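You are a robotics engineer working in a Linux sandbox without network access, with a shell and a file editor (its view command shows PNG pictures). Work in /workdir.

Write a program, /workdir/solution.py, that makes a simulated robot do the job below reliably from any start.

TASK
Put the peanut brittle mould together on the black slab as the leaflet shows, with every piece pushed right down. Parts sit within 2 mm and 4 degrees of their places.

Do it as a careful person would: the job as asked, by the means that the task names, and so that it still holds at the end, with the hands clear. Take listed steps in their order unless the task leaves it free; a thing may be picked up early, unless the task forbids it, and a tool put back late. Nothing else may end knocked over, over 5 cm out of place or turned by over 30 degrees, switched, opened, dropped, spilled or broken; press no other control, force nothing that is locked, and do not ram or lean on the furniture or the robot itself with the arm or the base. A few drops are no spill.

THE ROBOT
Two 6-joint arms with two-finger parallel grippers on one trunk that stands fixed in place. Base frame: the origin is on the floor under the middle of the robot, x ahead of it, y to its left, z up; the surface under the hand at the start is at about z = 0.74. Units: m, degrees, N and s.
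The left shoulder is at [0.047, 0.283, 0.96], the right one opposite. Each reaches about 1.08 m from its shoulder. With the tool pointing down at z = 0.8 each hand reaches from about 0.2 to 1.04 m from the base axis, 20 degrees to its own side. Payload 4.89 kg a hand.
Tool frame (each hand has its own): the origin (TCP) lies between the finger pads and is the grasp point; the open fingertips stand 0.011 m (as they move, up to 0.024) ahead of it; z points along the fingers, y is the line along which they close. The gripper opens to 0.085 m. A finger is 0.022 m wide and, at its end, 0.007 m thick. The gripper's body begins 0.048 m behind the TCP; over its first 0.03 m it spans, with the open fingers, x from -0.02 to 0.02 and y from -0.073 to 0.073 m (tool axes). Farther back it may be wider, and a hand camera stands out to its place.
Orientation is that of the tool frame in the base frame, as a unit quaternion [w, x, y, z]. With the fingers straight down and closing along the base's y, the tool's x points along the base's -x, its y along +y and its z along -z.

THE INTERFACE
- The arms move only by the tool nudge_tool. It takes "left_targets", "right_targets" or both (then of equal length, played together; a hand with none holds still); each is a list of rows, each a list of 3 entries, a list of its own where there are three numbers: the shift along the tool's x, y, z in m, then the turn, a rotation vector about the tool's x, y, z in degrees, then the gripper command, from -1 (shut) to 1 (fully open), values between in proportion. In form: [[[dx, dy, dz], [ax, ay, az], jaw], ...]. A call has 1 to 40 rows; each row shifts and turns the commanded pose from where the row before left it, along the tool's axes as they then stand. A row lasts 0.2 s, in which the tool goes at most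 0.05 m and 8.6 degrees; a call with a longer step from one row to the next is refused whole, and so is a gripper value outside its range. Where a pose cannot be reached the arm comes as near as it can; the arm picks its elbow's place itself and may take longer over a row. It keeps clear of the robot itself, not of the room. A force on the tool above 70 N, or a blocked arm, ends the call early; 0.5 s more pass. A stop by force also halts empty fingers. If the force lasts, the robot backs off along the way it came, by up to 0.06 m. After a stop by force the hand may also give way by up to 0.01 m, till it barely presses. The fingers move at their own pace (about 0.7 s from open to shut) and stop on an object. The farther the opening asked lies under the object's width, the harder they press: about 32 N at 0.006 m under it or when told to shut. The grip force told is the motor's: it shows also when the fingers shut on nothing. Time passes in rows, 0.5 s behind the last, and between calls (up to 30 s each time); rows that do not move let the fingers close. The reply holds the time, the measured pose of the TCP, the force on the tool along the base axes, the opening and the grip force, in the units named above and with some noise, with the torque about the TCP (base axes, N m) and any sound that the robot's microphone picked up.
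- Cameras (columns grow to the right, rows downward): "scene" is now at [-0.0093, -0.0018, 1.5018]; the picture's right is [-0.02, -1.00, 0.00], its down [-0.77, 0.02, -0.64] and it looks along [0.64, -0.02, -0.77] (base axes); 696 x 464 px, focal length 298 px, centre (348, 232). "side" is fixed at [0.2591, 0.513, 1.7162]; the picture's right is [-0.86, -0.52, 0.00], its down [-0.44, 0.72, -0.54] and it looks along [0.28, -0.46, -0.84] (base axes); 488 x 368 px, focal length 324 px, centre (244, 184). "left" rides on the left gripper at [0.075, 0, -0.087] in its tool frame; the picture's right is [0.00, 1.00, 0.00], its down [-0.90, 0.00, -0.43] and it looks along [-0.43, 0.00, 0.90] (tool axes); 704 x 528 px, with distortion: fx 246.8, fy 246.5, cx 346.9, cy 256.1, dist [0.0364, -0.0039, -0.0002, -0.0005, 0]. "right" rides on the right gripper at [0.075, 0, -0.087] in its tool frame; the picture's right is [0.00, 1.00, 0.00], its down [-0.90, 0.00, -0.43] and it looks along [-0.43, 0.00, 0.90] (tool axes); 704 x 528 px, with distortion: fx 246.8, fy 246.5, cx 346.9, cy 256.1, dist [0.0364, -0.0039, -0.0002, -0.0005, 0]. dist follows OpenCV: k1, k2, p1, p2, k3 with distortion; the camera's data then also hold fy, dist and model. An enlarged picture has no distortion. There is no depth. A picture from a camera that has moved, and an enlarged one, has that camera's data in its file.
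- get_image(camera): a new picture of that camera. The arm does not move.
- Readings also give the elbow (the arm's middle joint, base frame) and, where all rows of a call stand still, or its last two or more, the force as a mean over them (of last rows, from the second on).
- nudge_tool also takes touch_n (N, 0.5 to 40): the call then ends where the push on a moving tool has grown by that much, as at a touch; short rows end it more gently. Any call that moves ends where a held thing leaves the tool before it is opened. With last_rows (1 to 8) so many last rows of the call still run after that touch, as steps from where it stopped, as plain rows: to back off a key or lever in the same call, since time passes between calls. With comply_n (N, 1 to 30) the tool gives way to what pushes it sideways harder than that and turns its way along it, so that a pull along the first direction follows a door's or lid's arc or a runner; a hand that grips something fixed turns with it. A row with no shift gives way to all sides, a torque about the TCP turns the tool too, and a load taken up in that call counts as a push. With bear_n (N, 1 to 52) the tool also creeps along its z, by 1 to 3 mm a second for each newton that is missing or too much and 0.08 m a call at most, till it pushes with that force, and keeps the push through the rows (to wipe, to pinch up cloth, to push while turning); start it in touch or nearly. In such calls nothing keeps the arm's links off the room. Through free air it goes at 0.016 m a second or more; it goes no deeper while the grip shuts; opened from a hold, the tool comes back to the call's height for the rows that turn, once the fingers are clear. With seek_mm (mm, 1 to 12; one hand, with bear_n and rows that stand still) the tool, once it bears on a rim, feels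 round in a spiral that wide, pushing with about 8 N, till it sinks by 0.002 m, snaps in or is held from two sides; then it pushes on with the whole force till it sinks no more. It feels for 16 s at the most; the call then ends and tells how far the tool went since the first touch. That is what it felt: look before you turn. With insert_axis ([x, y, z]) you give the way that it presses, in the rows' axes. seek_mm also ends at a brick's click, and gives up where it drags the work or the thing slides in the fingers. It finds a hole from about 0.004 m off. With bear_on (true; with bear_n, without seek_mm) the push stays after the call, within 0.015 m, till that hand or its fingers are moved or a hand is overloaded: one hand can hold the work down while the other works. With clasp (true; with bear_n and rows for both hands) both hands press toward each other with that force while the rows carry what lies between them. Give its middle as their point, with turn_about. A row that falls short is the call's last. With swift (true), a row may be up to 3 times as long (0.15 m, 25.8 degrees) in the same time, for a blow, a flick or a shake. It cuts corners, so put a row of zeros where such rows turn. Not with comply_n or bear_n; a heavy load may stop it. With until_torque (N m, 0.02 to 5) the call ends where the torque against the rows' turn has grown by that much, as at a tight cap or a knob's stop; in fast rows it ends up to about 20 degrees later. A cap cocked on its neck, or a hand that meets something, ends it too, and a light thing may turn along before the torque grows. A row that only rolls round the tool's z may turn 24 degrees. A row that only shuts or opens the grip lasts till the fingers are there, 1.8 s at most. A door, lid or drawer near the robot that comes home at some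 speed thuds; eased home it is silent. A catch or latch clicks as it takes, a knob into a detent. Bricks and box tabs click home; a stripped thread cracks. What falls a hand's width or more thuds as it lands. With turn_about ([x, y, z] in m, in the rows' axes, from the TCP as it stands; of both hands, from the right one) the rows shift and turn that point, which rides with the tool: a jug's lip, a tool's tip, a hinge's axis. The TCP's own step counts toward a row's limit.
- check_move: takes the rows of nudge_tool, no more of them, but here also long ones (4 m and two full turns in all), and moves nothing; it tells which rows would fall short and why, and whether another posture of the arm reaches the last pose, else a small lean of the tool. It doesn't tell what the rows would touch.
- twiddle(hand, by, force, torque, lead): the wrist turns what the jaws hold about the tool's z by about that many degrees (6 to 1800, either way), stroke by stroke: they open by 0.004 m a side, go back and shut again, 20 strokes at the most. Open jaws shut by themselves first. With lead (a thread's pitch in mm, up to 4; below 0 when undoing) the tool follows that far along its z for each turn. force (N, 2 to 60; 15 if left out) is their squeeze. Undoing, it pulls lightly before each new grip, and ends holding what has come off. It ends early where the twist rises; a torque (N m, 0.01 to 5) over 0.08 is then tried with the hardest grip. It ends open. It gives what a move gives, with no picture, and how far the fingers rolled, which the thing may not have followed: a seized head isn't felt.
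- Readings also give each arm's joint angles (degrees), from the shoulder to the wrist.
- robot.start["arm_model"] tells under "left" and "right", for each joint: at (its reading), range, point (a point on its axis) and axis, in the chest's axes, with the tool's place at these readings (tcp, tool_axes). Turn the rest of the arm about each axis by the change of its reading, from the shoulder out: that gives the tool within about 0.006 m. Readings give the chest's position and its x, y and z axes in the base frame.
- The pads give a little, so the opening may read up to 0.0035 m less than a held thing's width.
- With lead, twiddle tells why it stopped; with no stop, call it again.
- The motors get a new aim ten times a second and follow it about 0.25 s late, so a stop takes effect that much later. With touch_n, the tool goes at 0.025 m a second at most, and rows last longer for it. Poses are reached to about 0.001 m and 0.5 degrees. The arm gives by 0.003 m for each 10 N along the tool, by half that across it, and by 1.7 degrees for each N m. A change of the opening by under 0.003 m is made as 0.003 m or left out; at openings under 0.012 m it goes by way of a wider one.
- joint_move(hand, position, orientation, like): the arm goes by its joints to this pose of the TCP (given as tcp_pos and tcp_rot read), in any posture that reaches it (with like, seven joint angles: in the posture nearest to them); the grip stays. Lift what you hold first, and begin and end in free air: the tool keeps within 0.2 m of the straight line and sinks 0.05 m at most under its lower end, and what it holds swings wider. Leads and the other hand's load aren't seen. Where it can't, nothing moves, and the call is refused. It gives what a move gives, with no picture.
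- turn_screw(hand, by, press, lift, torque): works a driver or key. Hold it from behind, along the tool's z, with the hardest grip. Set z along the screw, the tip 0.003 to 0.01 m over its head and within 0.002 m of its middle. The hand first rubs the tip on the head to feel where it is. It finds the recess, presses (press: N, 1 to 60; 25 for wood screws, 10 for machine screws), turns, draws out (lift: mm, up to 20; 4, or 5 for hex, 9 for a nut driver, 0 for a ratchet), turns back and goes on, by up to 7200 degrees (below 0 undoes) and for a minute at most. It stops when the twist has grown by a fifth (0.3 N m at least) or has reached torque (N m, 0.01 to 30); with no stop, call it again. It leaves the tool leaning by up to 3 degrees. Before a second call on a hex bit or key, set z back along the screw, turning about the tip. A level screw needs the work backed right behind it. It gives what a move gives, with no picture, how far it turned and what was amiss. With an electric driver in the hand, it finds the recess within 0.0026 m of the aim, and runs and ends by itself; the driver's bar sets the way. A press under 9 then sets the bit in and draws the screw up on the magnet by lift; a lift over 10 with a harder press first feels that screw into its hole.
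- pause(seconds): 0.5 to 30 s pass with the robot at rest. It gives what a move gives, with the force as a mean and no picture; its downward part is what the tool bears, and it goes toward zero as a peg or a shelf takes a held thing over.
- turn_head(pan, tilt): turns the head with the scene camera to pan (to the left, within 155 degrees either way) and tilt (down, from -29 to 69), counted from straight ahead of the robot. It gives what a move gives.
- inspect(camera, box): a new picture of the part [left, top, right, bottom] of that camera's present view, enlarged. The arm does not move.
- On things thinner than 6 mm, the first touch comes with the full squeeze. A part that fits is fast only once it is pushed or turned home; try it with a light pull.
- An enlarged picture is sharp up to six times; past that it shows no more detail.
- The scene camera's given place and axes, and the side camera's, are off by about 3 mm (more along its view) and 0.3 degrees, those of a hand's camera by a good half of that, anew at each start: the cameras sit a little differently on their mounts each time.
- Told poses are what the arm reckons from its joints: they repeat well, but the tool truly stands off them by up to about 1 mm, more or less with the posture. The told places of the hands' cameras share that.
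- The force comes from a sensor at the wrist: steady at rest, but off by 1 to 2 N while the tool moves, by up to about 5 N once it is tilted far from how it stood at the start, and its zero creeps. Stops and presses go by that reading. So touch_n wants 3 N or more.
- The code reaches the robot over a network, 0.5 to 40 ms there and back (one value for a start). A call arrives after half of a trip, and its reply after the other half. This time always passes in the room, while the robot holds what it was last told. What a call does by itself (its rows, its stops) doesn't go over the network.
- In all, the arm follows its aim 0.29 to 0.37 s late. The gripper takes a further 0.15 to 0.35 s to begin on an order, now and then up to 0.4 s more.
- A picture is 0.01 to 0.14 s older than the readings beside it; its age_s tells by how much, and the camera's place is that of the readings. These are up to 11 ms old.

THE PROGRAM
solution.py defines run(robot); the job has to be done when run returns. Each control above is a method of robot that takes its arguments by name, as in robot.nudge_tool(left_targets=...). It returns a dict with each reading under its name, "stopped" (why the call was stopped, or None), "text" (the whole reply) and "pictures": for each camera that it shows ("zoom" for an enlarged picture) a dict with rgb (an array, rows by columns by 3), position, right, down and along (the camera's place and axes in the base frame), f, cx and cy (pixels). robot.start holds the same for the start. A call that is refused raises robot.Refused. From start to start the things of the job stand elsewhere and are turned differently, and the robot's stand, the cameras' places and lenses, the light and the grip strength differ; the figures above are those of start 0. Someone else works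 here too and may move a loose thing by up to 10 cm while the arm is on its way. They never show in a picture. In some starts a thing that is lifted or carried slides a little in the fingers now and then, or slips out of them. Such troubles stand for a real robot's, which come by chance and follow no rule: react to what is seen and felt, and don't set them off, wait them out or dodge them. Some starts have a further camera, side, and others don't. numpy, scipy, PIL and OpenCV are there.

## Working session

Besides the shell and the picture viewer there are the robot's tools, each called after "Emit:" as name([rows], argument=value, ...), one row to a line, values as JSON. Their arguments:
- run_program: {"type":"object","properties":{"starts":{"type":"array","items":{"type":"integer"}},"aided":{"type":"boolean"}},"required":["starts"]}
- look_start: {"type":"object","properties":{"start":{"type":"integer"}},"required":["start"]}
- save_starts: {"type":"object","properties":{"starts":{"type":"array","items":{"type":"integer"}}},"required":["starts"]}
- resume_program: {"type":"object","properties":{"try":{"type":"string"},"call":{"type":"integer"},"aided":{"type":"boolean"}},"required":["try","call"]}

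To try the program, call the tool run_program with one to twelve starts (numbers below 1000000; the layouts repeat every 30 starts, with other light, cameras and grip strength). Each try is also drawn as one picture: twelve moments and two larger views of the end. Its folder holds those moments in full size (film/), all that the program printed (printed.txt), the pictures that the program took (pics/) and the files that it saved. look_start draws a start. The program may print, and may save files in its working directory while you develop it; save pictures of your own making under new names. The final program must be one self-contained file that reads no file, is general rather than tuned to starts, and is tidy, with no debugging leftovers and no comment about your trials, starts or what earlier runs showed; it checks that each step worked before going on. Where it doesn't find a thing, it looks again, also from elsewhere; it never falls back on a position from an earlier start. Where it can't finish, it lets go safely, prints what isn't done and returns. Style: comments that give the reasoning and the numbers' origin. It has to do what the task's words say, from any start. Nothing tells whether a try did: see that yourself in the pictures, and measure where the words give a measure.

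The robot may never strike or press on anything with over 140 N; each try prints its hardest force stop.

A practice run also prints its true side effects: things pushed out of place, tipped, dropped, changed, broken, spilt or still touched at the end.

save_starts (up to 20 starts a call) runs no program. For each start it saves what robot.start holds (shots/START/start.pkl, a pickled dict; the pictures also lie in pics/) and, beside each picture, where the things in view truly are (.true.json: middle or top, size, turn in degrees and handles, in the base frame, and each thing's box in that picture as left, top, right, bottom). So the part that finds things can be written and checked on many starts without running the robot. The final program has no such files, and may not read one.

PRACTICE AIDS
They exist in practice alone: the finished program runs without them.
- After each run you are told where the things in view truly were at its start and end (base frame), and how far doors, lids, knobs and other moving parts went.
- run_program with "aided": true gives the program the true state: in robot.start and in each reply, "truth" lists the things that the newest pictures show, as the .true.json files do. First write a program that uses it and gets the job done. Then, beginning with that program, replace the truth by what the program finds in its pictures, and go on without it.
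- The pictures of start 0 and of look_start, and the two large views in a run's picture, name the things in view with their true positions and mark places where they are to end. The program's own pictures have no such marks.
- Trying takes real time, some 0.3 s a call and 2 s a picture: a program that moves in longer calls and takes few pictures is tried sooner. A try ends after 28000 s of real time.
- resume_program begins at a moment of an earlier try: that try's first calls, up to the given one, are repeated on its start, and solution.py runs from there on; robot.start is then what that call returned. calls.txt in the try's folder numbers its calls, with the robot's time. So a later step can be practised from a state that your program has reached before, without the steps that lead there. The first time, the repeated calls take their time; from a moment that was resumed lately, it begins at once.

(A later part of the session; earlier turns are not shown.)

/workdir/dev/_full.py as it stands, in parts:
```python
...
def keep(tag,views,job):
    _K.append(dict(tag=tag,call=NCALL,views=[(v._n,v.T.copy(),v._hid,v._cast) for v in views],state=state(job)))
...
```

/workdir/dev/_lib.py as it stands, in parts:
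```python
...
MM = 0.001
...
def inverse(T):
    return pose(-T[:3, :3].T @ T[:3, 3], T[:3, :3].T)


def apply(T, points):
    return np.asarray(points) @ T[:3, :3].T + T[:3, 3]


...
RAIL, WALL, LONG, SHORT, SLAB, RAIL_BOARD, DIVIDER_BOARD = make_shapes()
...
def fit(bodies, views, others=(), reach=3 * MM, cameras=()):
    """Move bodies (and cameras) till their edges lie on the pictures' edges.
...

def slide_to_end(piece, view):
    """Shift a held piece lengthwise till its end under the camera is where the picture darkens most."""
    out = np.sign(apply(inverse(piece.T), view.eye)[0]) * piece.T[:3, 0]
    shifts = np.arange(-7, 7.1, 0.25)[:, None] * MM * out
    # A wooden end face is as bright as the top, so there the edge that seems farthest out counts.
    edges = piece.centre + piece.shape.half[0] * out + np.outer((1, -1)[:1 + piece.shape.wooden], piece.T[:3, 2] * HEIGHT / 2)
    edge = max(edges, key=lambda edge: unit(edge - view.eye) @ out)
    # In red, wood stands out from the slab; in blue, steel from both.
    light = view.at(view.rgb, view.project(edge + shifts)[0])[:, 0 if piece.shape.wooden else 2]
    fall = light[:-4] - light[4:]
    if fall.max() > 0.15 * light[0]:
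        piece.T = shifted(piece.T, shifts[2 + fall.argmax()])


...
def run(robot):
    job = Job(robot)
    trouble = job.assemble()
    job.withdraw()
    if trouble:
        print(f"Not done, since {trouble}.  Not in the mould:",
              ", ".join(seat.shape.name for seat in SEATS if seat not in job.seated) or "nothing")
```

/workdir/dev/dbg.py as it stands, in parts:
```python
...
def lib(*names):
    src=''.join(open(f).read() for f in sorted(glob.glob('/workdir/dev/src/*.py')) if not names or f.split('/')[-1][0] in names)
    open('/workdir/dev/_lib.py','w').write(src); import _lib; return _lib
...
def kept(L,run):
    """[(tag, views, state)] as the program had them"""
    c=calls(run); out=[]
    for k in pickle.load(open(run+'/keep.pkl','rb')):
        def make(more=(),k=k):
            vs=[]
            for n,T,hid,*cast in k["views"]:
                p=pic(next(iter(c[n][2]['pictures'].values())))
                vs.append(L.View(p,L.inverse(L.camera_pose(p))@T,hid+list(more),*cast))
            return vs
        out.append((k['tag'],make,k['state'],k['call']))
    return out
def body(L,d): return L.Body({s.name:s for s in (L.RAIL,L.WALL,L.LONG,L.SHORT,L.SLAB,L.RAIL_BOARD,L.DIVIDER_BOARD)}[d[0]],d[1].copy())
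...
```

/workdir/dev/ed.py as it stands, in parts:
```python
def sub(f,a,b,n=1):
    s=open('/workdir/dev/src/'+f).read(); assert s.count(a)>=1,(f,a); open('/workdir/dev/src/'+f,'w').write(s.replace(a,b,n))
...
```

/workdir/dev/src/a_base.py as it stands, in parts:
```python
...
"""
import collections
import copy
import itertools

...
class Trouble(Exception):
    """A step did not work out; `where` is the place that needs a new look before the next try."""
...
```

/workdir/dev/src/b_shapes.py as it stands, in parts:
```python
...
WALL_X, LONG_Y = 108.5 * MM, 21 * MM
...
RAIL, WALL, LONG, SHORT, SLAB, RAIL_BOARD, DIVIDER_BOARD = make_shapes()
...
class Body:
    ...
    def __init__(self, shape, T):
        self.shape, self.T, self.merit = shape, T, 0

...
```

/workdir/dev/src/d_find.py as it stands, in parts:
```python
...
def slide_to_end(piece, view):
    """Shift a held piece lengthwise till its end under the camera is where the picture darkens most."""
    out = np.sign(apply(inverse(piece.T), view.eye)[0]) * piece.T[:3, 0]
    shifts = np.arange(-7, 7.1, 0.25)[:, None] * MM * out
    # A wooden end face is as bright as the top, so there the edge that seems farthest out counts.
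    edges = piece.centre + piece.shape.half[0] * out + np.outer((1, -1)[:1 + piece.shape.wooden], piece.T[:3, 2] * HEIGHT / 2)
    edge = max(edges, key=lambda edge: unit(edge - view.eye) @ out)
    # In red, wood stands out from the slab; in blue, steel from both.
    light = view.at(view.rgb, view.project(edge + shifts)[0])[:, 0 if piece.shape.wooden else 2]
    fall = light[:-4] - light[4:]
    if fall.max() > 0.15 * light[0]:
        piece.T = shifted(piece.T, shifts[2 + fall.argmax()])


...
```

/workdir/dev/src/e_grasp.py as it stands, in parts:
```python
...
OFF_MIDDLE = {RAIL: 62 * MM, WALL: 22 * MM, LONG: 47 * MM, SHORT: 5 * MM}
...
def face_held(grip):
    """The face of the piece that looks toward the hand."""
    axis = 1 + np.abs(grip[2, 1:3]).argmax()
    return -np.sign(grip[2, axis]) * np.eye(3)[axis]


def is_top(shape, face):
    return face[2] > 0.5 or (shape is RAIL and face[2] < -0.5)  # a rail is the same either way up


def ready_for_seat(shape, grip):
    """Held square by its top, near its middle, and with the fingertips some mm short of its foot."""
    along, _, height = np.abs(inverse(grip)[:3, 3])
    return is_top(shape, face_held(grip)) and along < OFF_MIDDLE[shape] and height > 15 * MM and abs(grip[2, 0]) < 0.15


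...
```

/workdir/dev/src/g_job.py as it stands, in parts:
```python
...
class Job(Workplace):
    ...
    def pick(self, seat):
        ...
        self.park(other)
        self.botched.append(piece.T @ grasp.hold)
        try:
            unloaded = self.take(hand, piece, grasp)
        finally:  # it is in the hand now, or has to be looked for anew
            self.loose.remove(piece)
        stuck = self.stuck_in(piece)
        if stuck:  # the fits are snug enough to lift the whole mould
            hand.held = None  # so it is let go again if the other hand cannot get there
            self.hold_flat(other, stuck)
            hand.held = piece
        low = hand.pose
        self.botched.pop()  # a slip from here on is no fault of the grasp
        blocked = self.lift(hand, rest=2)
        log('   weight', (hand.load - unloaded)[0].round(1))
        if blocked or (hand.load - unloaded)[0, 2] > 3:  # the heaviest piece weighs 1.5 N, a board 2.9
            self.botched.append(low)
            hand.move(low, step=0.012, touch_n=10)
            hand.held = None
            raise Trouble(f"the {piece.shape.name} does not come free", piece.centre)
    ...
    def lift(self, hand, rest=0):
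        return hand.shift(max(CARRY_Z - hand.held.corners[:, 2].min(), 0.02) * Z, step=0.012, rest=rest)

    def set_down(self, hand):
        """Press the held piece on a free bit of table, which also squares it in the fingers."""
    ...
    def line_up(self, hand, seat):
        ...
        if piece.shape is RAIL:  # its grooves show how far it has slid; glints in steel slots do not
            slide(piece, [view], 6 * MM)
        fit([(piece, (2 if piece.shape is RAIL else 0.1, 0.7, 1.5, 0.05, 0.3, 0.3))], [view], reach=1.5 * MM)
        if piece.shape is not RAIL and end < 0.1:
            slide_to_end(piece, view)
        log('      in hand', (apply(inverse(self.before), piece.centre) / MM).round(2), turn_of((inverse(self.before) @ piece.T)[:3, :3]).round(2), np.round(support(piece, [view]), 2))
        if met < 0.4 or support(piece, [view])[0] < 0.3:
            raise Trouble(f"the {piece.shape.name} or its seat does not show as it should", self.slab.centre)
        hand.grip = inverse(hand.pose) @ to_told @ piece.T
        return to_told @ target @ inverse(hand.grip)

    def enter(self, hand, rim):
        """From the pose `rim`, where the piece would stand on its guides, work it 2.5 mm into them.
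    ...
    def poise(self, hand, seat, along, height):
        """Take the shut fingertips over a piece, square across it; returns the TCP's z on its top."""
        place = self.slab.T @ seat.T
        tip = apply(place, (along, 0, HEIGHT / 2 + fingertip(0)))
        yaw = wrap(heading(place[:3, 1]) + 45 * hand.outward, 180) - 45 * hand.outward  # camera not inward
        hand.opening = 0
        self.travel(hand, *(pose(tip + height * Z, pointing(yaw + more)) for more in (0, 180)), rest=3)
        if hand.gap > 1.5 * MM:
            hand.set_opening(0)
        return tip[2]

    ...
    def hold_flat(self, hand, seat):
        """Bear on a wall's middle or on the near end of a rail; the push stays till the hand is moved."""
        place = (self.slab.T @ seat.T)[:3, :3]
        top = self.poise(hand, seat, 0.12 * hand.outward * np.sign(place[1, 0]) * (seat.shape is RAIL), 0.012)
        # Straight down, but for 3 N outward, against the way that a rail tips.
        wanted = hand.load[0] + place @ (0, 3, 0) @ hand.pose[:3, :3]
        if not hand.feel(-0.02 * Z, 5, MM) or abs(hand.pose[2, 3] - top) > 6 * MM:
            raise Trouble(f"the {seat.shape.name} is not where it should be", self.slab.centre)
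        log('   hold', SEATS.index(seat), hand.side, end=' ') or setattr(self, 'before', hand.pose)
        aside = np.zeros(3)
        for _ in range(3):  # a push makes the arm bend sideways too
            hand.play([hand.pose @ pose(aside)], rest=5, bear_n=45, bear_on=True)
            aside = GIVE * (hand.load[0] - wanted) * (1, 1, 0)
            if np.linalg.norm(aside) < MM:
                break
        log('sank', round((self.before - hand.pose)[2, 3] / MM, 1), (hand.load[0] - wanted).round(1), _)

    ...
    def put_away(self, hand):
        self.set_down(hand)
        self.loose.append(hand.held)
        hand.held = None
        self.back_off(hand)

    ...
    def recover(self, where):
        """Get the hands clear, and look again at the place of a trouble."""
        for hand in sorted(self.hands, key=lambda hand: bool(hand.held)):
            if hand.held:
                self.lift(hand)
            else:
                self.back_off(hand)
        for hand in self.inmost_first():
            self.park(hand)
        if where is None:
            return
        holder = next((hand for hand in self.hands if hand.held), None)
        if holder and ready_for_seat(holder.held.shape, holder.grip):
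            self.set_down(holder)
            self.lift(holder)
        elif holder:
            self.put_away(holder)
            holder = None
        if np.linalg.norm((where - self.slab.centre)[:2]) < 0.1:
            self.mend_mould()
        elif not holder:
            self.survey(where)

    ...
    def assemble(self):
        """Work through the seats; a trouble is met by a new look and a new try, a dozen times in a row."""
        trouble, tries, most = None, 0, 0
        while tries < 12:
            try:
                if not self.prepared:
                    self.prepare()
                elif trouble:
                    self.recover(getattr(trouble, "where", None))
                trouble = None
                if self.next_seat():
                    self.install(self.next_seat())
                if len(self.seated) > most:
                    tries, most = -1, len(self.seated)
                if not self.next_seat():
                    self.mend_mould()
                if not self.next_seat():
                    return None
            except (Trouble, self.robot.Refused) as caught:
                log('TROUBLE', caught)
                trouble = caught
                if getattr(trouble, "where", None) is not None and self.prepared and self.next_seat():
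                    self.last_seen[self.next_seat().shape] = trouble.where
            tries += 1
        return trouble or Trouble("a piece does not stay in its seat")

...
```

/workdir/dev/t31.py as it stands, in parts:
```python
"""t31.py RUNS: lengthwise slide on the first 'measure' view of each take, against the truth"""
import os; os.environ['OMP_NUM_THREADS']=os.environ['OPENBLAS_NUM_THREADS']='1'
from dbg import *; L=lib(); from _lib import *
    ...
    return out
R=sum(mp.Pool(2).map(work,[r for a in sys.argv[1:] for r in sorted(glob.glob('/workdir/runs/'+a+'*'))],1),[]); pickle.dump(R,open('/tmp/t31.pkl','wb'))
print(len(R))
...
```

```bash
cd /workdir/dev; cat > t32.py <<'E'
"""t32.py RUNS: slide_to_end with wider ranges on recorded line-up views"""
import os; os.environ['OMP_NUM_THREADS']=os.environ['OPENBLAS_NUM_THREADS']='1'
from dbg import *; L=lib(); from _lib import *
import multiprocessing as mp, inspect
cv2.setNumThreads(1); L.log=lambda *a,**k:None
src=inspect.getsource(L.slide_to_end); F={}
for a,b in ((-7,7),(-15,15),(-20,10),(-20,20)):
    d=dict(vars(L)); exec(src.replace('np.arange(-7, 7.1,','np.arange(%d, %d.1,'%(a,b)),d); F[a,b]=d['slide_to_end']
def work(run):
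    out=[]
    for tag,make,st,n in kept(L,run):
        if tag!='line_up': continue
        h=next(h for h in st['hands'].values() if h['held']); p=body(L,h['held']); 
        if p.shape is RAIL or h['grip'][0,3]+p.shape.half[0]>.1: continue
        v=make()[0]; p.T=h['pose']@h['grip']; fit([(p,(.1,.7,1.5,.05,.3,.3))],[v],reach=1.5*MM); T=p.T; r=[]
        o=np.sign(apply(inverse(T),v.eye)[0])
        for f in F.values(): p.T=T; f(p,v); r.append(round(o*apply(inverse(T),p.centre)[0]/MM,1))
        out.append((run[-11:],n,p.shape.name[0],*r))
    return out
R=sum(mp.Pool(2).map(work,[r for a in sys.argv[1:] for r in sorted(glob.glob('/workdir/runs/'+a+'*')) if os.path.exists(r+'/keep.pkl')],1),[])
print(len(R))
for r in R:
    if np.ptp(r[3:])>.6: print(*r)
E
python3 t32.py 053 043 04[4-9] 2>&1 | tail -60
```

```text
115
053_start38 587 s -3.0 -12.2 -12.2 -12.2
```

```bash
cd /workdir/dev; python3 - <<'E'
from ed import *
sub('d_find.py','np.arange(-7, 7.1, 0.25)','np.arange(-20, 20.1, 0.25)')
sub('e_grasp.py','''def ready_for_seat(shape, grip):''','''def ready_for_seat(shape, grip, allowance=0.0):''')
sub('e_grasp.py','''    return is_top(shape, face_held(grip)) and along < OFF_MIDDLE[shape] and height > 15 * MM and abs(grip[2, 0]) < 0.15''',
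'''    return (is_top(shape, face_held(grip)) and along < OFF_MIDDLE[shape] + allowance
            and height > 15 * MM and abs(grip[2, 0]) < 0.15)''')
sub('g_job.py','''        hand.grip = inverse(hand.pose) @ to_told @ piece.T
''','''        hand.grip = inverse(hand.pose) @ to_told @ piece.T
        if abs(hand.grip[0, 3]) > OFF_MIDDLE[piece.shape] + 2.5 * MM:  # handovers will mend that
            raise Trouble(f"the {piece.shape.name} is held too far from its middle")
''')
sub('e_grasp.py','''def ready_for_seat(shape, grip, allowance=0.0):''','''def ready_for_seat(shape, grip):''')
sub('e_grasp.py','''    return (is_top(shape, face_held(grip)) and along < OFF_MIDDLE[shape] + allowance
            and height > 15 * MM and abs(grip[2, 0]) < 0.15)''','''    return is_top(shape, face_held(grip)) and along < OFF_MIDDLE[shape] and height > 15 * MM and abs(grip[2, 0]) < 0.15''')
sub('g_job.py','''            hand.held = None  # so it is let go again if the other hand cannot get there
            self.hold_flat(other, stuck)
            hand.held = piece
''','''            with contextlib.suppress(Trouble):  # with no room for the other hand, the weight will tell
                self.hold_flat(other, stuck)
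''')
sub('a_base.py','import collections\n','import collections\nimport contextlib\n')
sub('g_job.py','for more in (0, 180)), rest=3)','for more in (0, 180, 90, -90)), rest=3)')
sub('g_job.py','''        """Bear on a wall's middle or on the near end of a rail; the push stays till the hand is moved."""
        place = (self.slab.T @ seat.T)[:3, :3]
        top = self.poise(hand, seat, 0.12 * hand.outward * np.sign(place[1, 0]) * (seat.shape is RAIL), 0.012)
''','''        """Bear on a piece, on the near end of a long one; the push stays till the hand is moved."""
        place, along = (self.slab.T @ seat.T)[:3, :3], {RAIL: 0.12, LONG: WALL_X}.get(seat.shape, 0)
        top = self.poise(hand, seat, along * hand.outward * np.sign(place[1, 0]), 0.012)
''')
sub('g_job.py','''        if holder and ready_for_seat(holder.held.shape, holder.grip):
            self.set_down(holder)
            self.lift(holder)
        elif holder:
            self.put_away(holder)
            holder = None
''','''        if holder and ready_for_seat(holder.held.shape, holder.grip) and holder.held.setbacks < 2:
            holder.held.setbacks += 1
            self.set_down(holder)
            self.lift(holder)
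        elif holder:  # it may sit in the fingers other than thought, so it has to be found anew
            self.put_away(holder)
            piece, holder = self.loose.pop(), None
            self.last_seen[piece.shape] = piece.centre
''')
sub('b_shapes.py','self.shape, self.T, self.merit = shape, T, 0','self.shape, self.T, self.merit, self.setbacks = shape, T, 0, 0')
sub('g_job.py','a dozen times in a row.','twenty times in a row.')
sub('g_job.py','while tries < 12:','while tries < 20:')
E
cat sum.sh stats.py; python3 build.py
```

```text
#!/bin/bash
# sum.sh NNN : troubles and the last truth of each start of a run
cd /workdir; for d in runs/$1*; do echo "== $d $(grep -h real $d/log.txt | cut -d' ' -f2-) enters: $(awk '/landed/{if(n)printf "%d ",n;n=0}/ enter /{n++}END{print n}' $d/log.txt)"; grep -E "TROUB|Trace|Error" $d/log.txt | cut -c1-130 | head -${2:-12}; grep TRUE $d/log.txt | tail -1 | cut -d' ' -f5-; done
"""stats.py NNN..: per insertion: shape letter, number of enter readings / pushes"""
import sys,glob,re
for n in sys.argv[1:]:
    for d in sorted(glob.glob('/workdir/runs/%s_*'%n)):
        out=[];cur=None
        for l in open(d+'/log.txt'):
            if ' choose ' in l: shape=l.split()[3][0]
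            if 'landed' in l: cur=[shape,0,0,0]; out.append(cur)
            elif ' enter ' in l and cur: cur[1]+=1
            elif 'pushed to' in l and cur: cur[2]+=1
            elif 'not right down' in l and cur: cur[3]='!'
        print(d[-11:],' '.join('%s%d/%d%s'%(s,e,p,x or '') for s,e,p,x in out))
2038 lines
```

Emit:
run_program(starts=[60,61,62,63,64,65,66,67,68,69,70,71], aided=true)

```text
start 60: the program ran to its end; ended at 1274 s after 581 calls; force stops 0; side effects: none; picture: runs/055_start60/film.png
truly, at the start (base frame, m): stone slab middle [0.603, 0.045, 0.759], turned -88.0 degrees; grooved rail middle [0.663, 0.458, 0.76], turned -18.0 degrees; grooved rail middle [0.651, 0.349, 0.764], turned 179.0 degrees; long divider middle [0.649, 0.301, 0.764], turned -1.0 degrees; long divider middle [0.648, 0.257, 0.764], turned -1.0 degrees; end wall middle [0.637, -0.372, 0.764], turned -8.0 degrees; end wall middle [0.588, -0.479, 0.759], turned 44.0 degrees; short divider middle [0.664, -0.177, 0.764], turned -8.0 degrees; short divider middle [0.659, -0.216, 0.764], turned -8.0 degrees; short divider middle [0.653, -0.254, 0.764], turned -8.0 degrees; short divider middle [0.648, -0.293, 0.764], turned -8.0 degrees; short divider middle [0.642, -0.331, 0.764], turned -8.0 degrees; divider board middle [0.647, -0.296, 0.75], turned -98.0 degrees; rail board middle [0.65, 0.331, 0.75], turned -91.0 degrees; leaflet middle [0.918, 0.047, 0.873], turned -89.0 degrees
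truly, at the end (base frame, m): stone slab middle [0.605, 0.045, 0.759], turned -88.0 degrees; grooved rail middle [0.532, 0.042, 0.772], turned 92.0 degrees; grooved rail middle [0.678, 0.049, 0.772], turned -88.0 degrees; long divider middle [0.584, 0.044, 0.772], turned -88.0 degrees; long divider middle [0.626, 0.046, 0.772], turned -88.0 degrees; end wall middle [0.601, 0.153, 0.772], turned 2.0 degrees; end wall middle [0.61, -0.063, 0.772], turned 2.0 degrees; short divider middle [0.603, 0.115, 0.772], turned 3.0 degrees; short divider middle [0.604, 0.08, 0.772], turned 3.0 degrees; short divider middle [0.605, 0.046, 0.772], turned 3.0 degrees; short divider middle [0.607, 0.01, 0.772], turned 3.0 degrees; short divider middle [0.608, -0.025, 0.772], turned 3.0 degrees; napkin middle [0.407, -0.679, 0.755], its own corners [[0.432, -0.654, 0.74], [0.476, -0.714, 0.759], [0.419, -0.81, 0.741], [0.295, -0.589, 0.741]], 38% lying open; rail board middle [0.65, 0.332, 0.75], turned -92.0 degrees; divider board middle [0.648, -0.295, 0.75], turned -98.0 degrees

start 61: the program ran to its end; ended at 1409 s after 613 calls; force stops 0; side effects: none; picture: runs/055_start61/film.png
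truly, at the start (base frame, m): stone slab middle [0.562, 0.095, 0.759], turned -94.0 degrees; grooved rail middle [0.607, 0.446, 0.764], turned -1.0 degrees; grooved rail middle [0.606, 0.395, 0.764], turned 179.0 degrees; long divider middle [0.605, 0.347, 0.764], turned -1.0 degrees; long divider middle [0.604, 0.303, 0.764], turned -1.0 degrees; end wall middle [0.572, -0.429, 0.745], turned -134.0 degrees; end wall middle [0.64, -0.392, 0.762], turned 84.0 degrees; short divider middle [0.597, -0.108, 0.764], turned -5.0 degrees; short divider middle [0.594, -0.147, 0.764], turned -5.0 degrees; short divider middle [0.591, -0.186, 0.764], turned -5.0 degrees; short divider middle [0.587, -0.225, 0.764], turned -5.0 degrees; short divider middle [0.584, -0.264, 0.764], turned -5.0 degrees; leaflet middle [0.87, 0.08, 0.873], turned -90.0 degrees; divider board middle [0.587, -0.228, 0.75], turned -95.0 degrees; rail board middle [0.605, 0.377, 0.75], turned -91.0 degrees
truly, at the end (base frame, m): stone slab middle [0.564, 0.096, 0.759], turned -94.0 degrees; grooved rail middle [0.491, 0.101, 0.772], turned 86.0 degrees; grooved rail middle [0.637, 0.091, 0.772], turned -94.0 degrees; long divider middle [0.543, 0.097, 0.772], turned 86.0 degrees; long divider middle [0.585, 0.094, 0.772], turned 86.0 degrees; end wall middle [0.557, -0.012, 0.772], turned -4.0 degrees; end wall middle [0.572, 0.204, 0.772], turned -4.0 degrees; short divider middle [0.569, 0.166, 0.772], turned -4.0 degrees; short divider middle [0.567, 0.131, 0.772], turned -4.0 degrees; short divider middle [0.564, 0.096, 0.772], turned -4.0 degrees; short divider middle [0.562, 0.061, 0.772], turned -4.0 degrees; short divider middle [0.56, 0.026, 0.772], turned -4.0 degrees; rail board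 middle [0.605, 0.377, 0.75], turned -91.0 degrees; napkin middle [0.357, -0.629, 0.755], its own corners [[0.382, -0.604, 0.74], [0.426, -0.664, 0.759], [0.369, -0.76, 0.741], [0.245, -0.539, 0.741]], 38% lying open; divider board middle [0.587, -0.226, 0.75], turned -95.0 degrees

start 62: the program ran to its end; ended at 1191 s after 517 calls; force stops 0; side effects: none; picture: runs/055_start62/film.png
truly, at the start (base frame, m): stone slab middle [0.609, 0.121, 0.759], turned -91.0 degrees; grooved rail middle [0.626, 0.526, 0.762], turned 165.0 degrees; grooved rail middle [0.632, 0.432, 0.764], turned -175.0 degrees; long divider middle [0.636, 0.384, 0.764], turned 5.0 degrees; long divider middle [0.639, 0.34, 0.764], turned 5.0 degrees; end wall middle [0.729, -0.353, 0.745], turned -129.0 degrees; end wall middle [0.572, -0.388, 0.754], turned 136.0 degrees; short divider middle [0.628, -0.075, 0.764], turned 2.0 degrees; short divider middle [0.629, -0.114, 0.764], turned 2.0 degrees; short divider middle [0.631, -0.153, 0.764], turned 2.0 degrees; short divider middle [0.633, -0.192, 0.764], turned 2.0 degrees; short divider middle [0.634, -0.231, 0.764], turned 2.0 degrees; divider board middle [0.633, -0.195, 0.75], turned -88.0 degrees; rail board middle [0.633, 0.414, 0.75], turned -85.0 degrees; leaflet middle [0.92, 0.13, 0.873], turned -90.0 degrees
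truly, at the end (base frame, m): stone slab middle [0.611, 0.121, 0.759], turned -91.0 degrees; grooved rail middle [0.537, 0.122, 0.772], turned 89.0 degrees; grooved rail middle [0.684, 0.12, 0.772], turned -91.0 degrees; long divider middle [0.59, 0.122, 0.772], turned 89.0 degrees; long divider middle [0.632, 0.121, 0.772], turned 89.0 degrees; end wall middle [0.61, 0.013, 0.772], turned -1.0 degrees; end wall middle [0.613, 0.229, 0.772], turned 179.0 degrees; short divider middle [0.612, 0.191, 0.772], turned 0.0 degrees; short divider middle [0.612, 0.156, 0.772], turned -1.0 degrees; short divider middle [0.611, 0.121, 0.772], turned 0.0 degrees; short divider middle [0.611, 0.086, 0.772], turned 0.0 degrees; short divider middle [0.611, 0.051, 0.772], turned 0.0 degrees; napkin middle [0.406, -0.579, 0.755], its own corners [[0.432, -0.554, 0.74], [0.476, -0.614, 0.759], [0.418, -0.71, 0.741], [0.295, -0.489, 0.741]], 38% lying open; rail board middle [0.633, 0.413, 0.75], turned -85.0 degrees; divider board middle [0.633, -0.194, 0.75], turned -88.0 degrees

start 63: the program ran to its end; ended at 1394 s after 625 calls; force stops 2, the hardest at 70 N; side effects: none; picture: runs/055_start63/film.png
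truly, at the start (base frame, m): stone slab middle [0.744, 0.131, 0.759], turned -85.0 degrees; grooved rail middle [0.665, 0.539, 0.761], turned -25.0 degrees; grooved rail middle [0.744, 0.433, 0.764], turned -178.0 degrees; long divider middle [0.746, 0.385, 0.764], turned 2.0 degrees; long divider middle [0.747, 0.341, 0.764], turned 2.0 degrees; end wall middle [0.749, -0.353, 0.762], turned -100.0 degrees; end wall middle [0.665, -0.387, 0.754], turned 135.0 degrees; short divider middle [0.725, -0.075, 0.764], turned 0.0 degrees; short divider middle [0.725, -0.114, 0.764], turned 0.0 degrees; short divider middle [0.725, -0.153, 0.764], turned 0.0 degrees; short divider middle [0.725, -0.192, 0.764], turned 0.0 degrees; short divider middle [0.725, -0.231, 0.764], turned 0.0 degrees; rail board middle [0.745, 0.415, 0.75], turned -88.0 degrees; divider board middle [0.725, -0.195, 0.75], turned -90.0 degrees; leaflet middle [1.016, 0.127, 0.873], turned -88.0 degrees; napkin middle [0.507, -0.579, 0.755], its own corners [[0.532, -0.554, 0.74], [0.576, -0.614, 0.759], [0.519, -0.71, 0.741], [0.395, -0.489, 0.741]], 38% lying open
truly, at the end (base frame, m): stone slab middle [0.746, 0.131, 0.759], turned -85.0 degrees; grooved rail middle [0.673, 0.124, 0.772], turned 95.0 degrees; grooved rail middle [0.819, 0.138, 0.772], turned -85.0 degrees; long divider middle [0.726, 0.129, 0.772], turned -85.0 degrees; long divider middle [0.767, 0.133, 0.772], turned -85.0 degrees; end wall middle [0.736, 0.239, 0.772], turned -175.0 degrees; end wall middle [0.756, 0.024, 0.772], turned -175.0 degrees; short divider middle [0.74, 0.201, 0.772], turned 6.0 degrees; short divider middle [0.743, 0.166, 0.772], turned 6.0 degrees; short divider middle [0.747, 0.131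, 0.772], turned 6.0 degrees; short divider middle [0.75, 0.096, 0.772], turned 5.0 degrees; short divider middle [0.753, 0.061, 0.772], turned 5.0 degrees; napkin middle [0.507, -0.579, 0.755], its own corners [[0.532, -0.554, 0.74], [0.576, -0.614, 0.759], [0.519, -0.71, 0.741], [0.395, -0.489, 0.741]], 38% lying open

start 64: the program ran to its end; ended at 1262 s after 553 calls; force stops 0; side effects: none; picture: runs/055_start64/film.png
truly, at the start (base frame, m): stone slab middle [0.596, -0.035, 0.759], turned -91.0 degrees; grooved rail middle [0.63, 0.438, 0.751], turned 13.0 degrees; grooved rail middle [0.597, 0.306, 0.764], turned -179.0 degrees; long divider middle [0.598, 0.258, 0.764], turned 1.0 degrees; long divider middle [0.599, 0.214, 0.764], turned 1.0 degrees; end wall middle [0.496, -0.425, 0.764], turned 4.0 degrees; end wall middle [0.551, -0.551, 0.754], turned -32.0 degrees; short divider middle [0.575, -0.226, 0.764], turned 1.0 degrees; short divider middle [0.575, -0.265, 0.764], turned 1.0 degrees; short divider middle [0.575, -0.304, 0.764], turned 1.0 degrees; short divider middle [0.575, -0.343, 0.764], turned 1.0 degrees; short divider middle [0.575, -0.382, 0.764], turned 1.0 degrees; divider board middle [0.575, -0.346, 0.75], turned -89.0 degrees; rail board middle [0.597, 0.288, 0.75], turned -89.0 degrees; leaflet middle [0.871, -0.042, 0.873], turned -90.0 degrees
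truly, at the end (base frame, m): stone slab middle [0.598, -0.035, 0.759], turned -91.0 degrees; grooved rail middle [0.525, -0.034, 0.772], turned -91.0 degrees; grooved rail middle [0.671, -0.036, 0.772], turned -91.0 degrees; long divider middle [0.578, -0.035, 0.772], turned 89.0 degrees; long divider middle [0.62, -0.035, 0.772], turned 89.0 degrees; end wall middle [0.6, 0.073, 0.772], turned -1.0 degrees; end wall middle [0.597, -0.143, 0.772], turned -1.0 degrees; short divider middle [0.599, 0.0, 0.772], turned -1.0 degrees; short divider middle [0.6, 0.035, 0.772], turned -1.0 degrees; short divider middle [0.599, -0.035, 0.772], turned -1.0 degrees; short divider middle [0.598, -0.07, 0.772], turned -1.0 degrees; short divider middle [0.598, -0.105, 0.772], turned -1.0 degrees; rail board middle [0.597, 0.288, 0.75], turned -89.0 degrees; napkin middle [0.356, -0.729, 0.755], its own corners [[0.382, -0.704, 0.74], [0.426, -0.764, 0.759], [0.368, -0.86, 0.741], [0.245, -0.639, 0.741]], 38% lying open; divider board middle [0.575, -0.345, 0.75], turned -90.0 degrees

start 65: the program ran to its end; ended at 1235 s after 558 calls; force stops 0; side effects: none; picture: runs/055_start65/film.png
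truly, at the start (base frame, m): stone slab middle [0.639, -0.012, 0.759], turned -95.0 degrees; grooved rail middle [0.575, 0.373, 0.764], turned 169.0 degrees; grooved rail middle [0.653, 0.299, 0.764], turned 175.0 degrees; long divider middle [0.649, 0.251, 0.764], turned -5.0 degrees; long divider middle [0.645, 0.207, 0.764], turned -5.0 degrees; end wall middle [0.637, -0.417, 0.764], turned 1.0 degrees; end wall middle [0.583, -0.509, 0.76], turned 37.0 degrees; short divider middle [0.635, -0.22, 0.764], turned 1.0 degrees; short divider middle [0.635, -0.259, 0.764], turned 1.0 degrees; short divider middle [0.636, -0.298, 0.764], turned 1.0 degrees; short divider middle [0.636, -0.337, 0.764], turned 1.0 degrees; short divider middle [0.636, -0.376, 0.764], turned 1.0 degrees; rail board middle [0.651, 0.281, 0.75], turned -95.0 degrees; divider board middle [0.636, -0.34, 0.75], turned -89.0 degrees; leaflet middle [0.92, -0.02, 0.873], turned -90.0 degrees; napkin middle [0.407, -0.729, 0.755], its own corners [[0.432, -0.704, 0.74], [0.476, -0.764, 0.759], [0.419, -0.86, 0.741], [0.295, -0.639, 0.741]], 38% lying open
truly, at the end (base frame, m): stone slab middle [0.641, -0.012, 0.759], turned -95.0 degrees; grooved rail middle [0.568, -0.006, 0.772], turned 85.0 degrees; grooved rail middle [0.714, -0.017, 0.772], turned -95.0 degrees; long divider middle [0.62, -0.01, 0.772], turned 86.0 degrees; long divider middle [0.662, -0.013, 0.772], turned 86.0 degrees; end wall middle [0.649, 0.096, 0.772], turned -5.0 degrees; end wall middle [0.633, -0.119, 0.772], turned -5.0 degrees; short divider middle [0.646, 0.058, 0.772], turned -5.0 degrees; short divider middle [0.643, 0.023, 0.772], turned -4.0 degrees; short divider middle [0.641, -0.012, 0.772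], turned -4.0 degrees; short divider middle [0.638, -0.047, 0.772], turned -5.0 degrees; short divider middle [0.635, -0.081, 0.772], turned -5.0 degrees; napkin middle [0.407, -0.729, 0.755], its own corners [[0.432, -0.704, 0.74], [0.476, -0.764, 0.759], [0.419, -0.86, 0.741], [0.295, -0.639, 0.741]], 38% lying open; rail board middle [0.651, 0.281, 0.75], turned -95.0 degrees; divider board middle [0.636, -0.338, 0.75], turned -89.0 degrees

start 66: the program ran to its end; ended at 1473 s after 651 calls; force stops 2, the hardest at 70 N; side effects: none; picture: runs/055_start66/film.png
truly, at the start (base frame, m): stone slab middle [0.603, 0.078, 0.759], turned -86.0 degrees; grooved rail middle [0.566, 0.527, 0.754], turned -180.0 degrees; grooved rail middle [0.586, 0.403, 0.764], turned -176.0 degrees; long divider middle [0.59, 0.355, 0.764], turned 4.0 degrees; long divider middle [0.593, 0.312, 0.764], turned 4.0 degrees; end wall middle [0.573, -0.444, 0.754], turned 43.0 degrees; end wall middle [0.49, -0.346, 0.764], turned -168.0 degrees; short divider middle [0.573, -0.125, 0.764], turned 0.0 degrees; short divider middle [0.573, -0.164, 0.764], turned 0.0 degrees; short divider middle [0.574, -0.203, 0.764], turned 0.0 degrees; short divider middle [0.574, -0.242, 0.764], turned 0.0 degrees; short divider middle [0.574, -0.281, 0.764], turned 0.0 degrees; divider board middle [0.574, -0.245, 0.75], turned -90.0 degrees; rail board middle [0.588, 0.385, 0.75], turned -86.0 degrees; leaflet middle [0.86, 0.097, 0.873], turned -91.0 degrees
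truly, at the end (base frame, m): stone slab middle [0.606, 0.079, 0.759], turned -86.0 degrees; grooved rail middle [0.533, 0.074, 0.772], turned 94.0 degrees; grooved rail middle [0.679, 0.084, 0.772], turned -86.0 degrees; long divider middle [0.585, 0.077, 0.772], turned -86.0 degrees; long divider middle [0.627, 0.08, 0.772], turned -86.0 degrees; end wall middle [0.614, -0.029, 0.772], turned 4.0 degrees; end wall middle [0.598, 0.187, 0.772], turned -176.0 degrees; short divider middle [0.601, 0.149, 0.772], turned 4.0 degrees; short divider middle [0.604, 0.114, 0.772], turned 4.0 degrees; short divider middle [0.606, 0.079, 0.772], turned 4.0 degrees; short divider middle [0.609, 0.044, 0.772], turned 4.0 degrees; short divider middle [0.611, 0.009, 0.772], turned -176.0 degrees; rail board middle [0.588, 0.385, 0.75], turned -86.0 degrees; napkin middle [0.356, -0.629, 0.755], its own corners [[0.382, -0.604, 0.74], [0.426, -0.664, 0.759], [0.368, -0.76, 0.741], [0.245, -0.539, 0.741]], 38% lying open; divider board middle [0.574, -0.247, 0.75], turned -89.0 degrees

start 67: the program ran to its end; ended at 1256 s after 541 calls; force stops 1, the hardest at 70 N; side effects: none; picture: runs/055_start67/film.png
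truly, at the start (base frame, m): stone slab middle [0.639, 0.133, 0.759], turned -87.0 degrees; grooved rail middle [0.665, 0.49, 0.764], turned 0.0 degrees; grooved rail middle [0.665, 0.438, 0.764], turned 180.0 degrees; long divider middle [0.665, 0.39, 0.764], turned 0.0 degrees; long divider middle [0.665, 0.346, 0.764], turned 0.0 degrees; end wall middle [0.531, -0.297, 0.754], turned 89.0 degrees; end wall middle [0.629, -0.362, 0.76], turned 70.0 degrees; short divider middle [0.628, -0.061, 0.764], turned 1.0 degrees; short divider middle [0.629, -0.1, 0.764], turned 1.0 degrees; short divider middle [0.63, -0.139, 0.764], turned 1.0 degrees; short divider middle [0.631, -0.178, 0.764], turned 1.0 degrees; short divider middle [0.632, -0.217, 0.764], turned 1.0 degrees; rail board middle [0.665, 0.42, 0.75], turned -90.0 degrees; divider board middle [0.631, -0.181, 0.75], turned -89.0 degrees; leaflet middle [0.92, 0.13, 0.873], turned -90.0 degrees
truly, at the end (base frame, m): stone slab middle [0.641, 0.133, 0.759], turned -87.0 degrees; grooved rail middle [0.714, 0.137, 0.772], turned -87.0 degrees; grooved rail middle [0.568, 0.13, 0.772], turned 93.0 degrees; long divider middle [0.62, 0.133, 0.772], turned -87.0 degrees; long divider middle [0.662, 0.135, 0.772], turned -88.0 degrees; end wall middle [0.636, 0.242, 0.773], turned 3.0 degrees; end wall middle [0.646, 0.026, 0.772], turned 3.0 degrees; short divider middle [0.638, 0.204, 0.772], turned 3.0 degrees; short divider middle [0.64, 0.169, 0.772], turned 3.0 degrees; short divider middle [0.641, 0.134, 0.772], turned 3.0 degrees; short divider middle [0.643, 0.099, 0.772], turned 3.0 degrees; short divider middle [0.644, 0.064, 0.772], turned 3.0 degrees; napkin middle [0.406, -0.579,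 0.755], its own corners [[0.432, -0.554, 0.74], [0.476, -0.614, 0.759], [0.418, -0.71, 0.741], [0.295, -0.489, 0.741]], 38% lying open; rail board middle [0.665, 0.42, 0.75], turned -90.0 degrees; divider board middle [0.631, -0.182, 0.75], turned -89.0 degrees

start 68: the program ran to its end; ended at 1237 s after 537 calls; force stops 0; side effects: none; picture: runs/055_start68/film.png
truly, at the start (base frame, m): stone slab middle [0.597, 0.091, 0.759], turned -90.0 degrees; grooved rail middle [0.709, 0.464, 0.764], turned -173.0 degrees; grooved rail middle [0.652, 0.402, 0.764], turned 180.0 degrees; long divider middle [0.651, 0.354, 0.764], turned 0.0 degrees; long divider middle [0.651, 0.31, 0.764], turned 0.0 degrees; end wall middle [0.616, -0.44, 0.754], turned -158.0 degrees; end wall middle [0.653, -0.355, 0.764], turned 0.0 degrees; short divider middle [0.652, -0.116, 0.764], turned 0.0 degrees; short divider middle [0.652, -0.155, 0.764], turned 0.0 degrees; short divider middle [0.653, -0.194, 0.764], turned 0.0 degrees; short divider middle [0.653, -0.233, 0.764], turned 0.0 degrees; short divider middle [0.653, -0.272, 0.764], turned 0.0 degrees; rail board middle [0.651, 0.384, 0.75], turned -90.0 degrees; divider board middle [0.653, -0.236, 0.75], turned -90.0 degrees; leaflet middle [0.92, 0.097, 0.873], turned -91.0 degrees
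truly, at the end (base frame, m): stone slab middle [0.599, 0.092, 0.759], turned -90.0 degrees; grooved rail middle [0.526, 0.092, 0.772], turned 90.0 degrees; grooved rail middle [0.672, 0.092, 0.772], turned -90.0 degrees; long divider middle [0.578, 0.092, 0.772], turned -90.0 degrees; long divider middle [0.62, 0.092, 0.772], turned -90.0 degrees; end wall middle [0.599, -0.016, 0.772], turned 180.0 degrees; end wall middle [0.599, 0.2, 0.772], turned 0.0 degrees; short divider middle [0.599, 0.162, 0.772], turned 0.0 degrees; short divider middle [0.599, 0.127, 0.772], turned 0.0 degrees; short divider middle [0.6, 0.092, 0.772], turned 0.0 degrees; short divider middle [0.6, 0.057, 0.772], turned 0.0 degrees; short divider middle [0.6, 0.022, 0.772], turned 0.0 degrees; napkin middle [0.407, -0.629, 0.755], its own corners [[0.432, -0.604, 0.74], [0.476, -0.664, 0.759], [0.419, -0.76, 0.741], [0.295, -0.539, 0.741]], 38% lying open; rail board middle [0.652, 0.384, 0.75], turned -90.0 degrees; divider board middle [0.653, -0.234, 0.75], turned -90.0 degrees

start 69: the program ran to its end; ended at 1174 s after 513 calls; force stops 0; side effects: none; picture: runs/055_start69/film.png
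truly, at the start (base frame, m): stone slab middle [0.602, 0.082, 0.759], turned -96.0 degrees; grooved rail middle [0.638, 0.532, 0.754], turned -5.0 degrees; grooved rail middle [0.595, 0.403, 0.764], turned 176.0 degrees; long divider middle [0.591, 0.355, 0.764], turned -4.0 degrees; long divider middle [0.589, 0.311, 0.764], turned -4.0 degrees; end wall middle [0.58, -0.46, 0.754], turned -167.0 degrees; end wall middle [0.6, -0.363, 0.764], turned 7.0 degrees; short divider middle [0.572, -0.126, 0.764], turned 7.0 degrees; short divider middle [0.576, -0.164, 0.764], turned 7.0 degrees; short divider middle [0.581, -0.203, 0.764], turned 7.0 degrees; short divider middle [0.585, -0.242, 0.764], turned 7.0 degrees; short divider middle [0.59, -0.281, 0.764], turned 7.0 degrees; rail board middle [0.593, 0.385, 0.75], turned -94.0 degrees; divider board middle [0.586, -0.245, 0.75], turned -83.0 degrees; leaflet middle [0.87, 0.069, 0.873], turned -91.0 degrees
truly, at the end (base frame, m): stone slab middle [0.603, 0.083, 0.759], turned -96.0 degrees; grooved rail middle [0.531, 0.091, 0.772], turned 84.0 degrees; grooved rail middle [0.676, 0.075, 0.772], turned -96.0 degrees; long divider middle [0.583, 0.085, 0.772], turned 84.0 degrees; long divider middle [0.624, 0.081, 0.772], turned 84.0 degrees; end wall middle [0.591, -0.024, 0.772], turned 174.0 degrees; end wall middle [0.615, 0.19, 0.772], turned -6.0 degrees; short divider middle [0.611, 0.153, 0.772], turned -6.0 degrees; short divider middle [0.607, 0.118, 0.772], turned -6.0 degrees; short divider middle [0.604, 0.083, 0.772], turned -6.0 degrees; short divider middle [0.6, 0.048, 0.772], turned -6.0 degrees; short divider middle [0.596, 0.014, 0.772], turned -6.0 degrees; rail board middle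 [0.593, 0.385, 0.75], turned -94.0 degrees; napkin middle [0.357, -0.629, 0.755], its own corners [[0.382, -0.604, 0.74], [0.426, -0.664, 0.759], [0.369, -0.76, 0.741], [0.245, -0.539, 0.741]], 38% lying open; divider board middle [0.586, -0.244, 0.75], turned -83.0 degrees

start 70: the program ran to its end; ended at 1261 s after 553 calls; force stops 1, the hardest at 70 N; side effects: none; picture: runs/055_start70/film.png
truly, at the start (base frame, m): stone slab middle [0.597, 0.093, 0.759], turned -87.0 degrees; grooved rail middle [0.659, 0.51, 0.762], turned -15.0 degrees; grooved rail middle [0.596, 0.404, 0.764], turned -174.0 degrees; long divider middle [0.602, 0.357, 0.764], turned 6.0 degrees; long divider middle [0.607, 0.313, 0.764], turned 6.0 degrees; end wall middle [0.63, -0.447, 0.754], turned 159.0 degrees; end wall middle [0.573, -0.346, 0.764], turned 0.0 degrees; short divider middle [0.573, -0.107, 0.764], turned 0.0 degrees; short divider middle [0.573, -0.146, 0.764], turned 0.0 degrees; short divider middle [0.573, -0.185, 0.764], turned 0.0 degrees; short divider middle [0.573, -0.224, 0.764], turned 0.0 degrees; short divider middle [0.573, -0.263, 0.764], turned 0.0 degrees; divider board middle [0.573, -0.227, 0.75], turned -90.0 degrees; rail board middle [0.598, 0.386, 0.75], turned -84.0 degrees; leaflet middle [0.87, 0.08, 0.873], turned -90.0 degrees
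truly, at the end (base frame, m): stone slab middle [0.599, 0.094, 0.759], turned -87.0 degrees; grooved rail middle [0.526, 0.091, 0.772], turned 92.0 degrees; grooved rail middle [0.672, 0.097, 0.772], turned -87.0 degrees; long divider middle [0.578, 0.093, 0.772], turned -87.0 degrees; long divider middle [0.62, 0.095, 0.772], turned -87.0 degrees; end wall middle [0.604, -0.014, 0.772], turned -177.0 degrees; end wall middle [0.594, 0.202, 0.772], turned 3.0 degrees; short divider middle [0.596, 0.164, 0.772], turned 3.0 degrees; short divider middle [0.598, 0.129, 0.772], turned 3.0 degrees; short divider middle [0.599, 0.094, 0.772], turned 3.0 degrees; short divider middle [0.601, 0.059, 0.772], turned 3.0 degrees; short divider middle [0.602, 0.024, 0.772], turned 3.0 degrees; rail board middle [0.598, 0.386, 0.75], turned -84.0 degrees; napkin middle [0.356, -0.629, 0.755], its own corners [[0.382, -0.604, 0.74], [0.426, -0.664, 0.759], [0.368, -0.76, 0.741], [0.245, -0.539, 0.741]], 38% lying open; divider board middle [0.573, -0.223, 0.75], turned -90.0 degrees

start 71: the program ran to its end; ended at 784 s after 339 calls; force stops 2, the hardest at 70 N; side effects: none; picture: runs/055_start71/film.png
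truly, at the start (base frame, m): stone slab middle [0.653, 0.099, 0.759], turned -90.0 degrees; grooved rail middle [0.653, 0.504, 0.76], turned -161.0 degrees; grooved rail middle [0.647, 0.396, 0.764], turned -177.0 degrees; long divider middle [0.649, 0.348, 0.764], turned 3.0 degrees; long divider middle [0.651, 0.304, 0.764], turned 3.0 degrees; end wall middle [0.747, -0.246, 0.754], turned 97.0 degrees; end wall middle [0.54, -0.417, 0.745], turned 16.0 degrees; short divider middle [0.625, -0.125, 0.764], turned 0.0 degrees; short divider middle [0.625, -0.164, 0.764], turned 0.0 degrees; short divider middle [0.625, -0.203, 0.764], turned 0.0 degrees; short divider middle [0.625, -0.242, 0.764], turned 0.0 degrees; short divider middle [0.625, -0.281, 0.764], turned 0.0 degrees; rail board middle [0.648, 0.378, 0.75], turned -87.0 degrees; divider board middle [0.625, -0.245, 0.75], turned -90.0 degrees; leaflet middle [0.922, 0.047, 0.873], turned -90.0 degrees
truly, at the end (base frame, m): stone slab middle [0.653, 0.099, 0.759], turned -90.0 degrees; grooved rail middle [0.726, 0.099, 0.772], turned 90.0 degrees; grooved rail middle [0.581, 0.099, 0.773], turned 90.0 degrees; long divider middle [0.649, 0.348, 0.764], turned 3.0 degrees; long divider middle [0.651, 0.304, 0.764], turned 3.0 degrees; end wall middle [0.657, 0.211, 0.804], turned -176.0 degrees; end wall middle [0.464, 0.149, 0.754], turned 0.0 degrees; short divider middle [0.625, -0.125, 0.764], turned 0.0 degrees; short divider middle [0.625, -0.164, 0.764], turned 0.0 degrees; short divider middle [0.625, -0.203, 0.764], turned 0.0 degrees; short divider middle [0.625, -0.242, 0.764], turned 0.0 degrees; short divider middle [0.625, -0.281, 0.764], turned 0.0 degrees; napkin middle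 [0.406, -0.629, 0.755], its own corners [[0.432, -0.604, 0.74], [0.476, -0.664, 0.759], [0.418, -0.76, 0.741], [0.295, -0.539, 0.741]], 38% lying open; rail board middle [0.648, 0.378, 0.75], turned -87.0 degrees; divider board middle [0.625, -0.245, 0.75], turned -90.0 degrees
Not done, since no way for the left arm to [0.67 0.21 0.84].  Not in the mould: end wall, end wall, long divider, long divider, short divider, short divider, short divider, short divider, short divider
```

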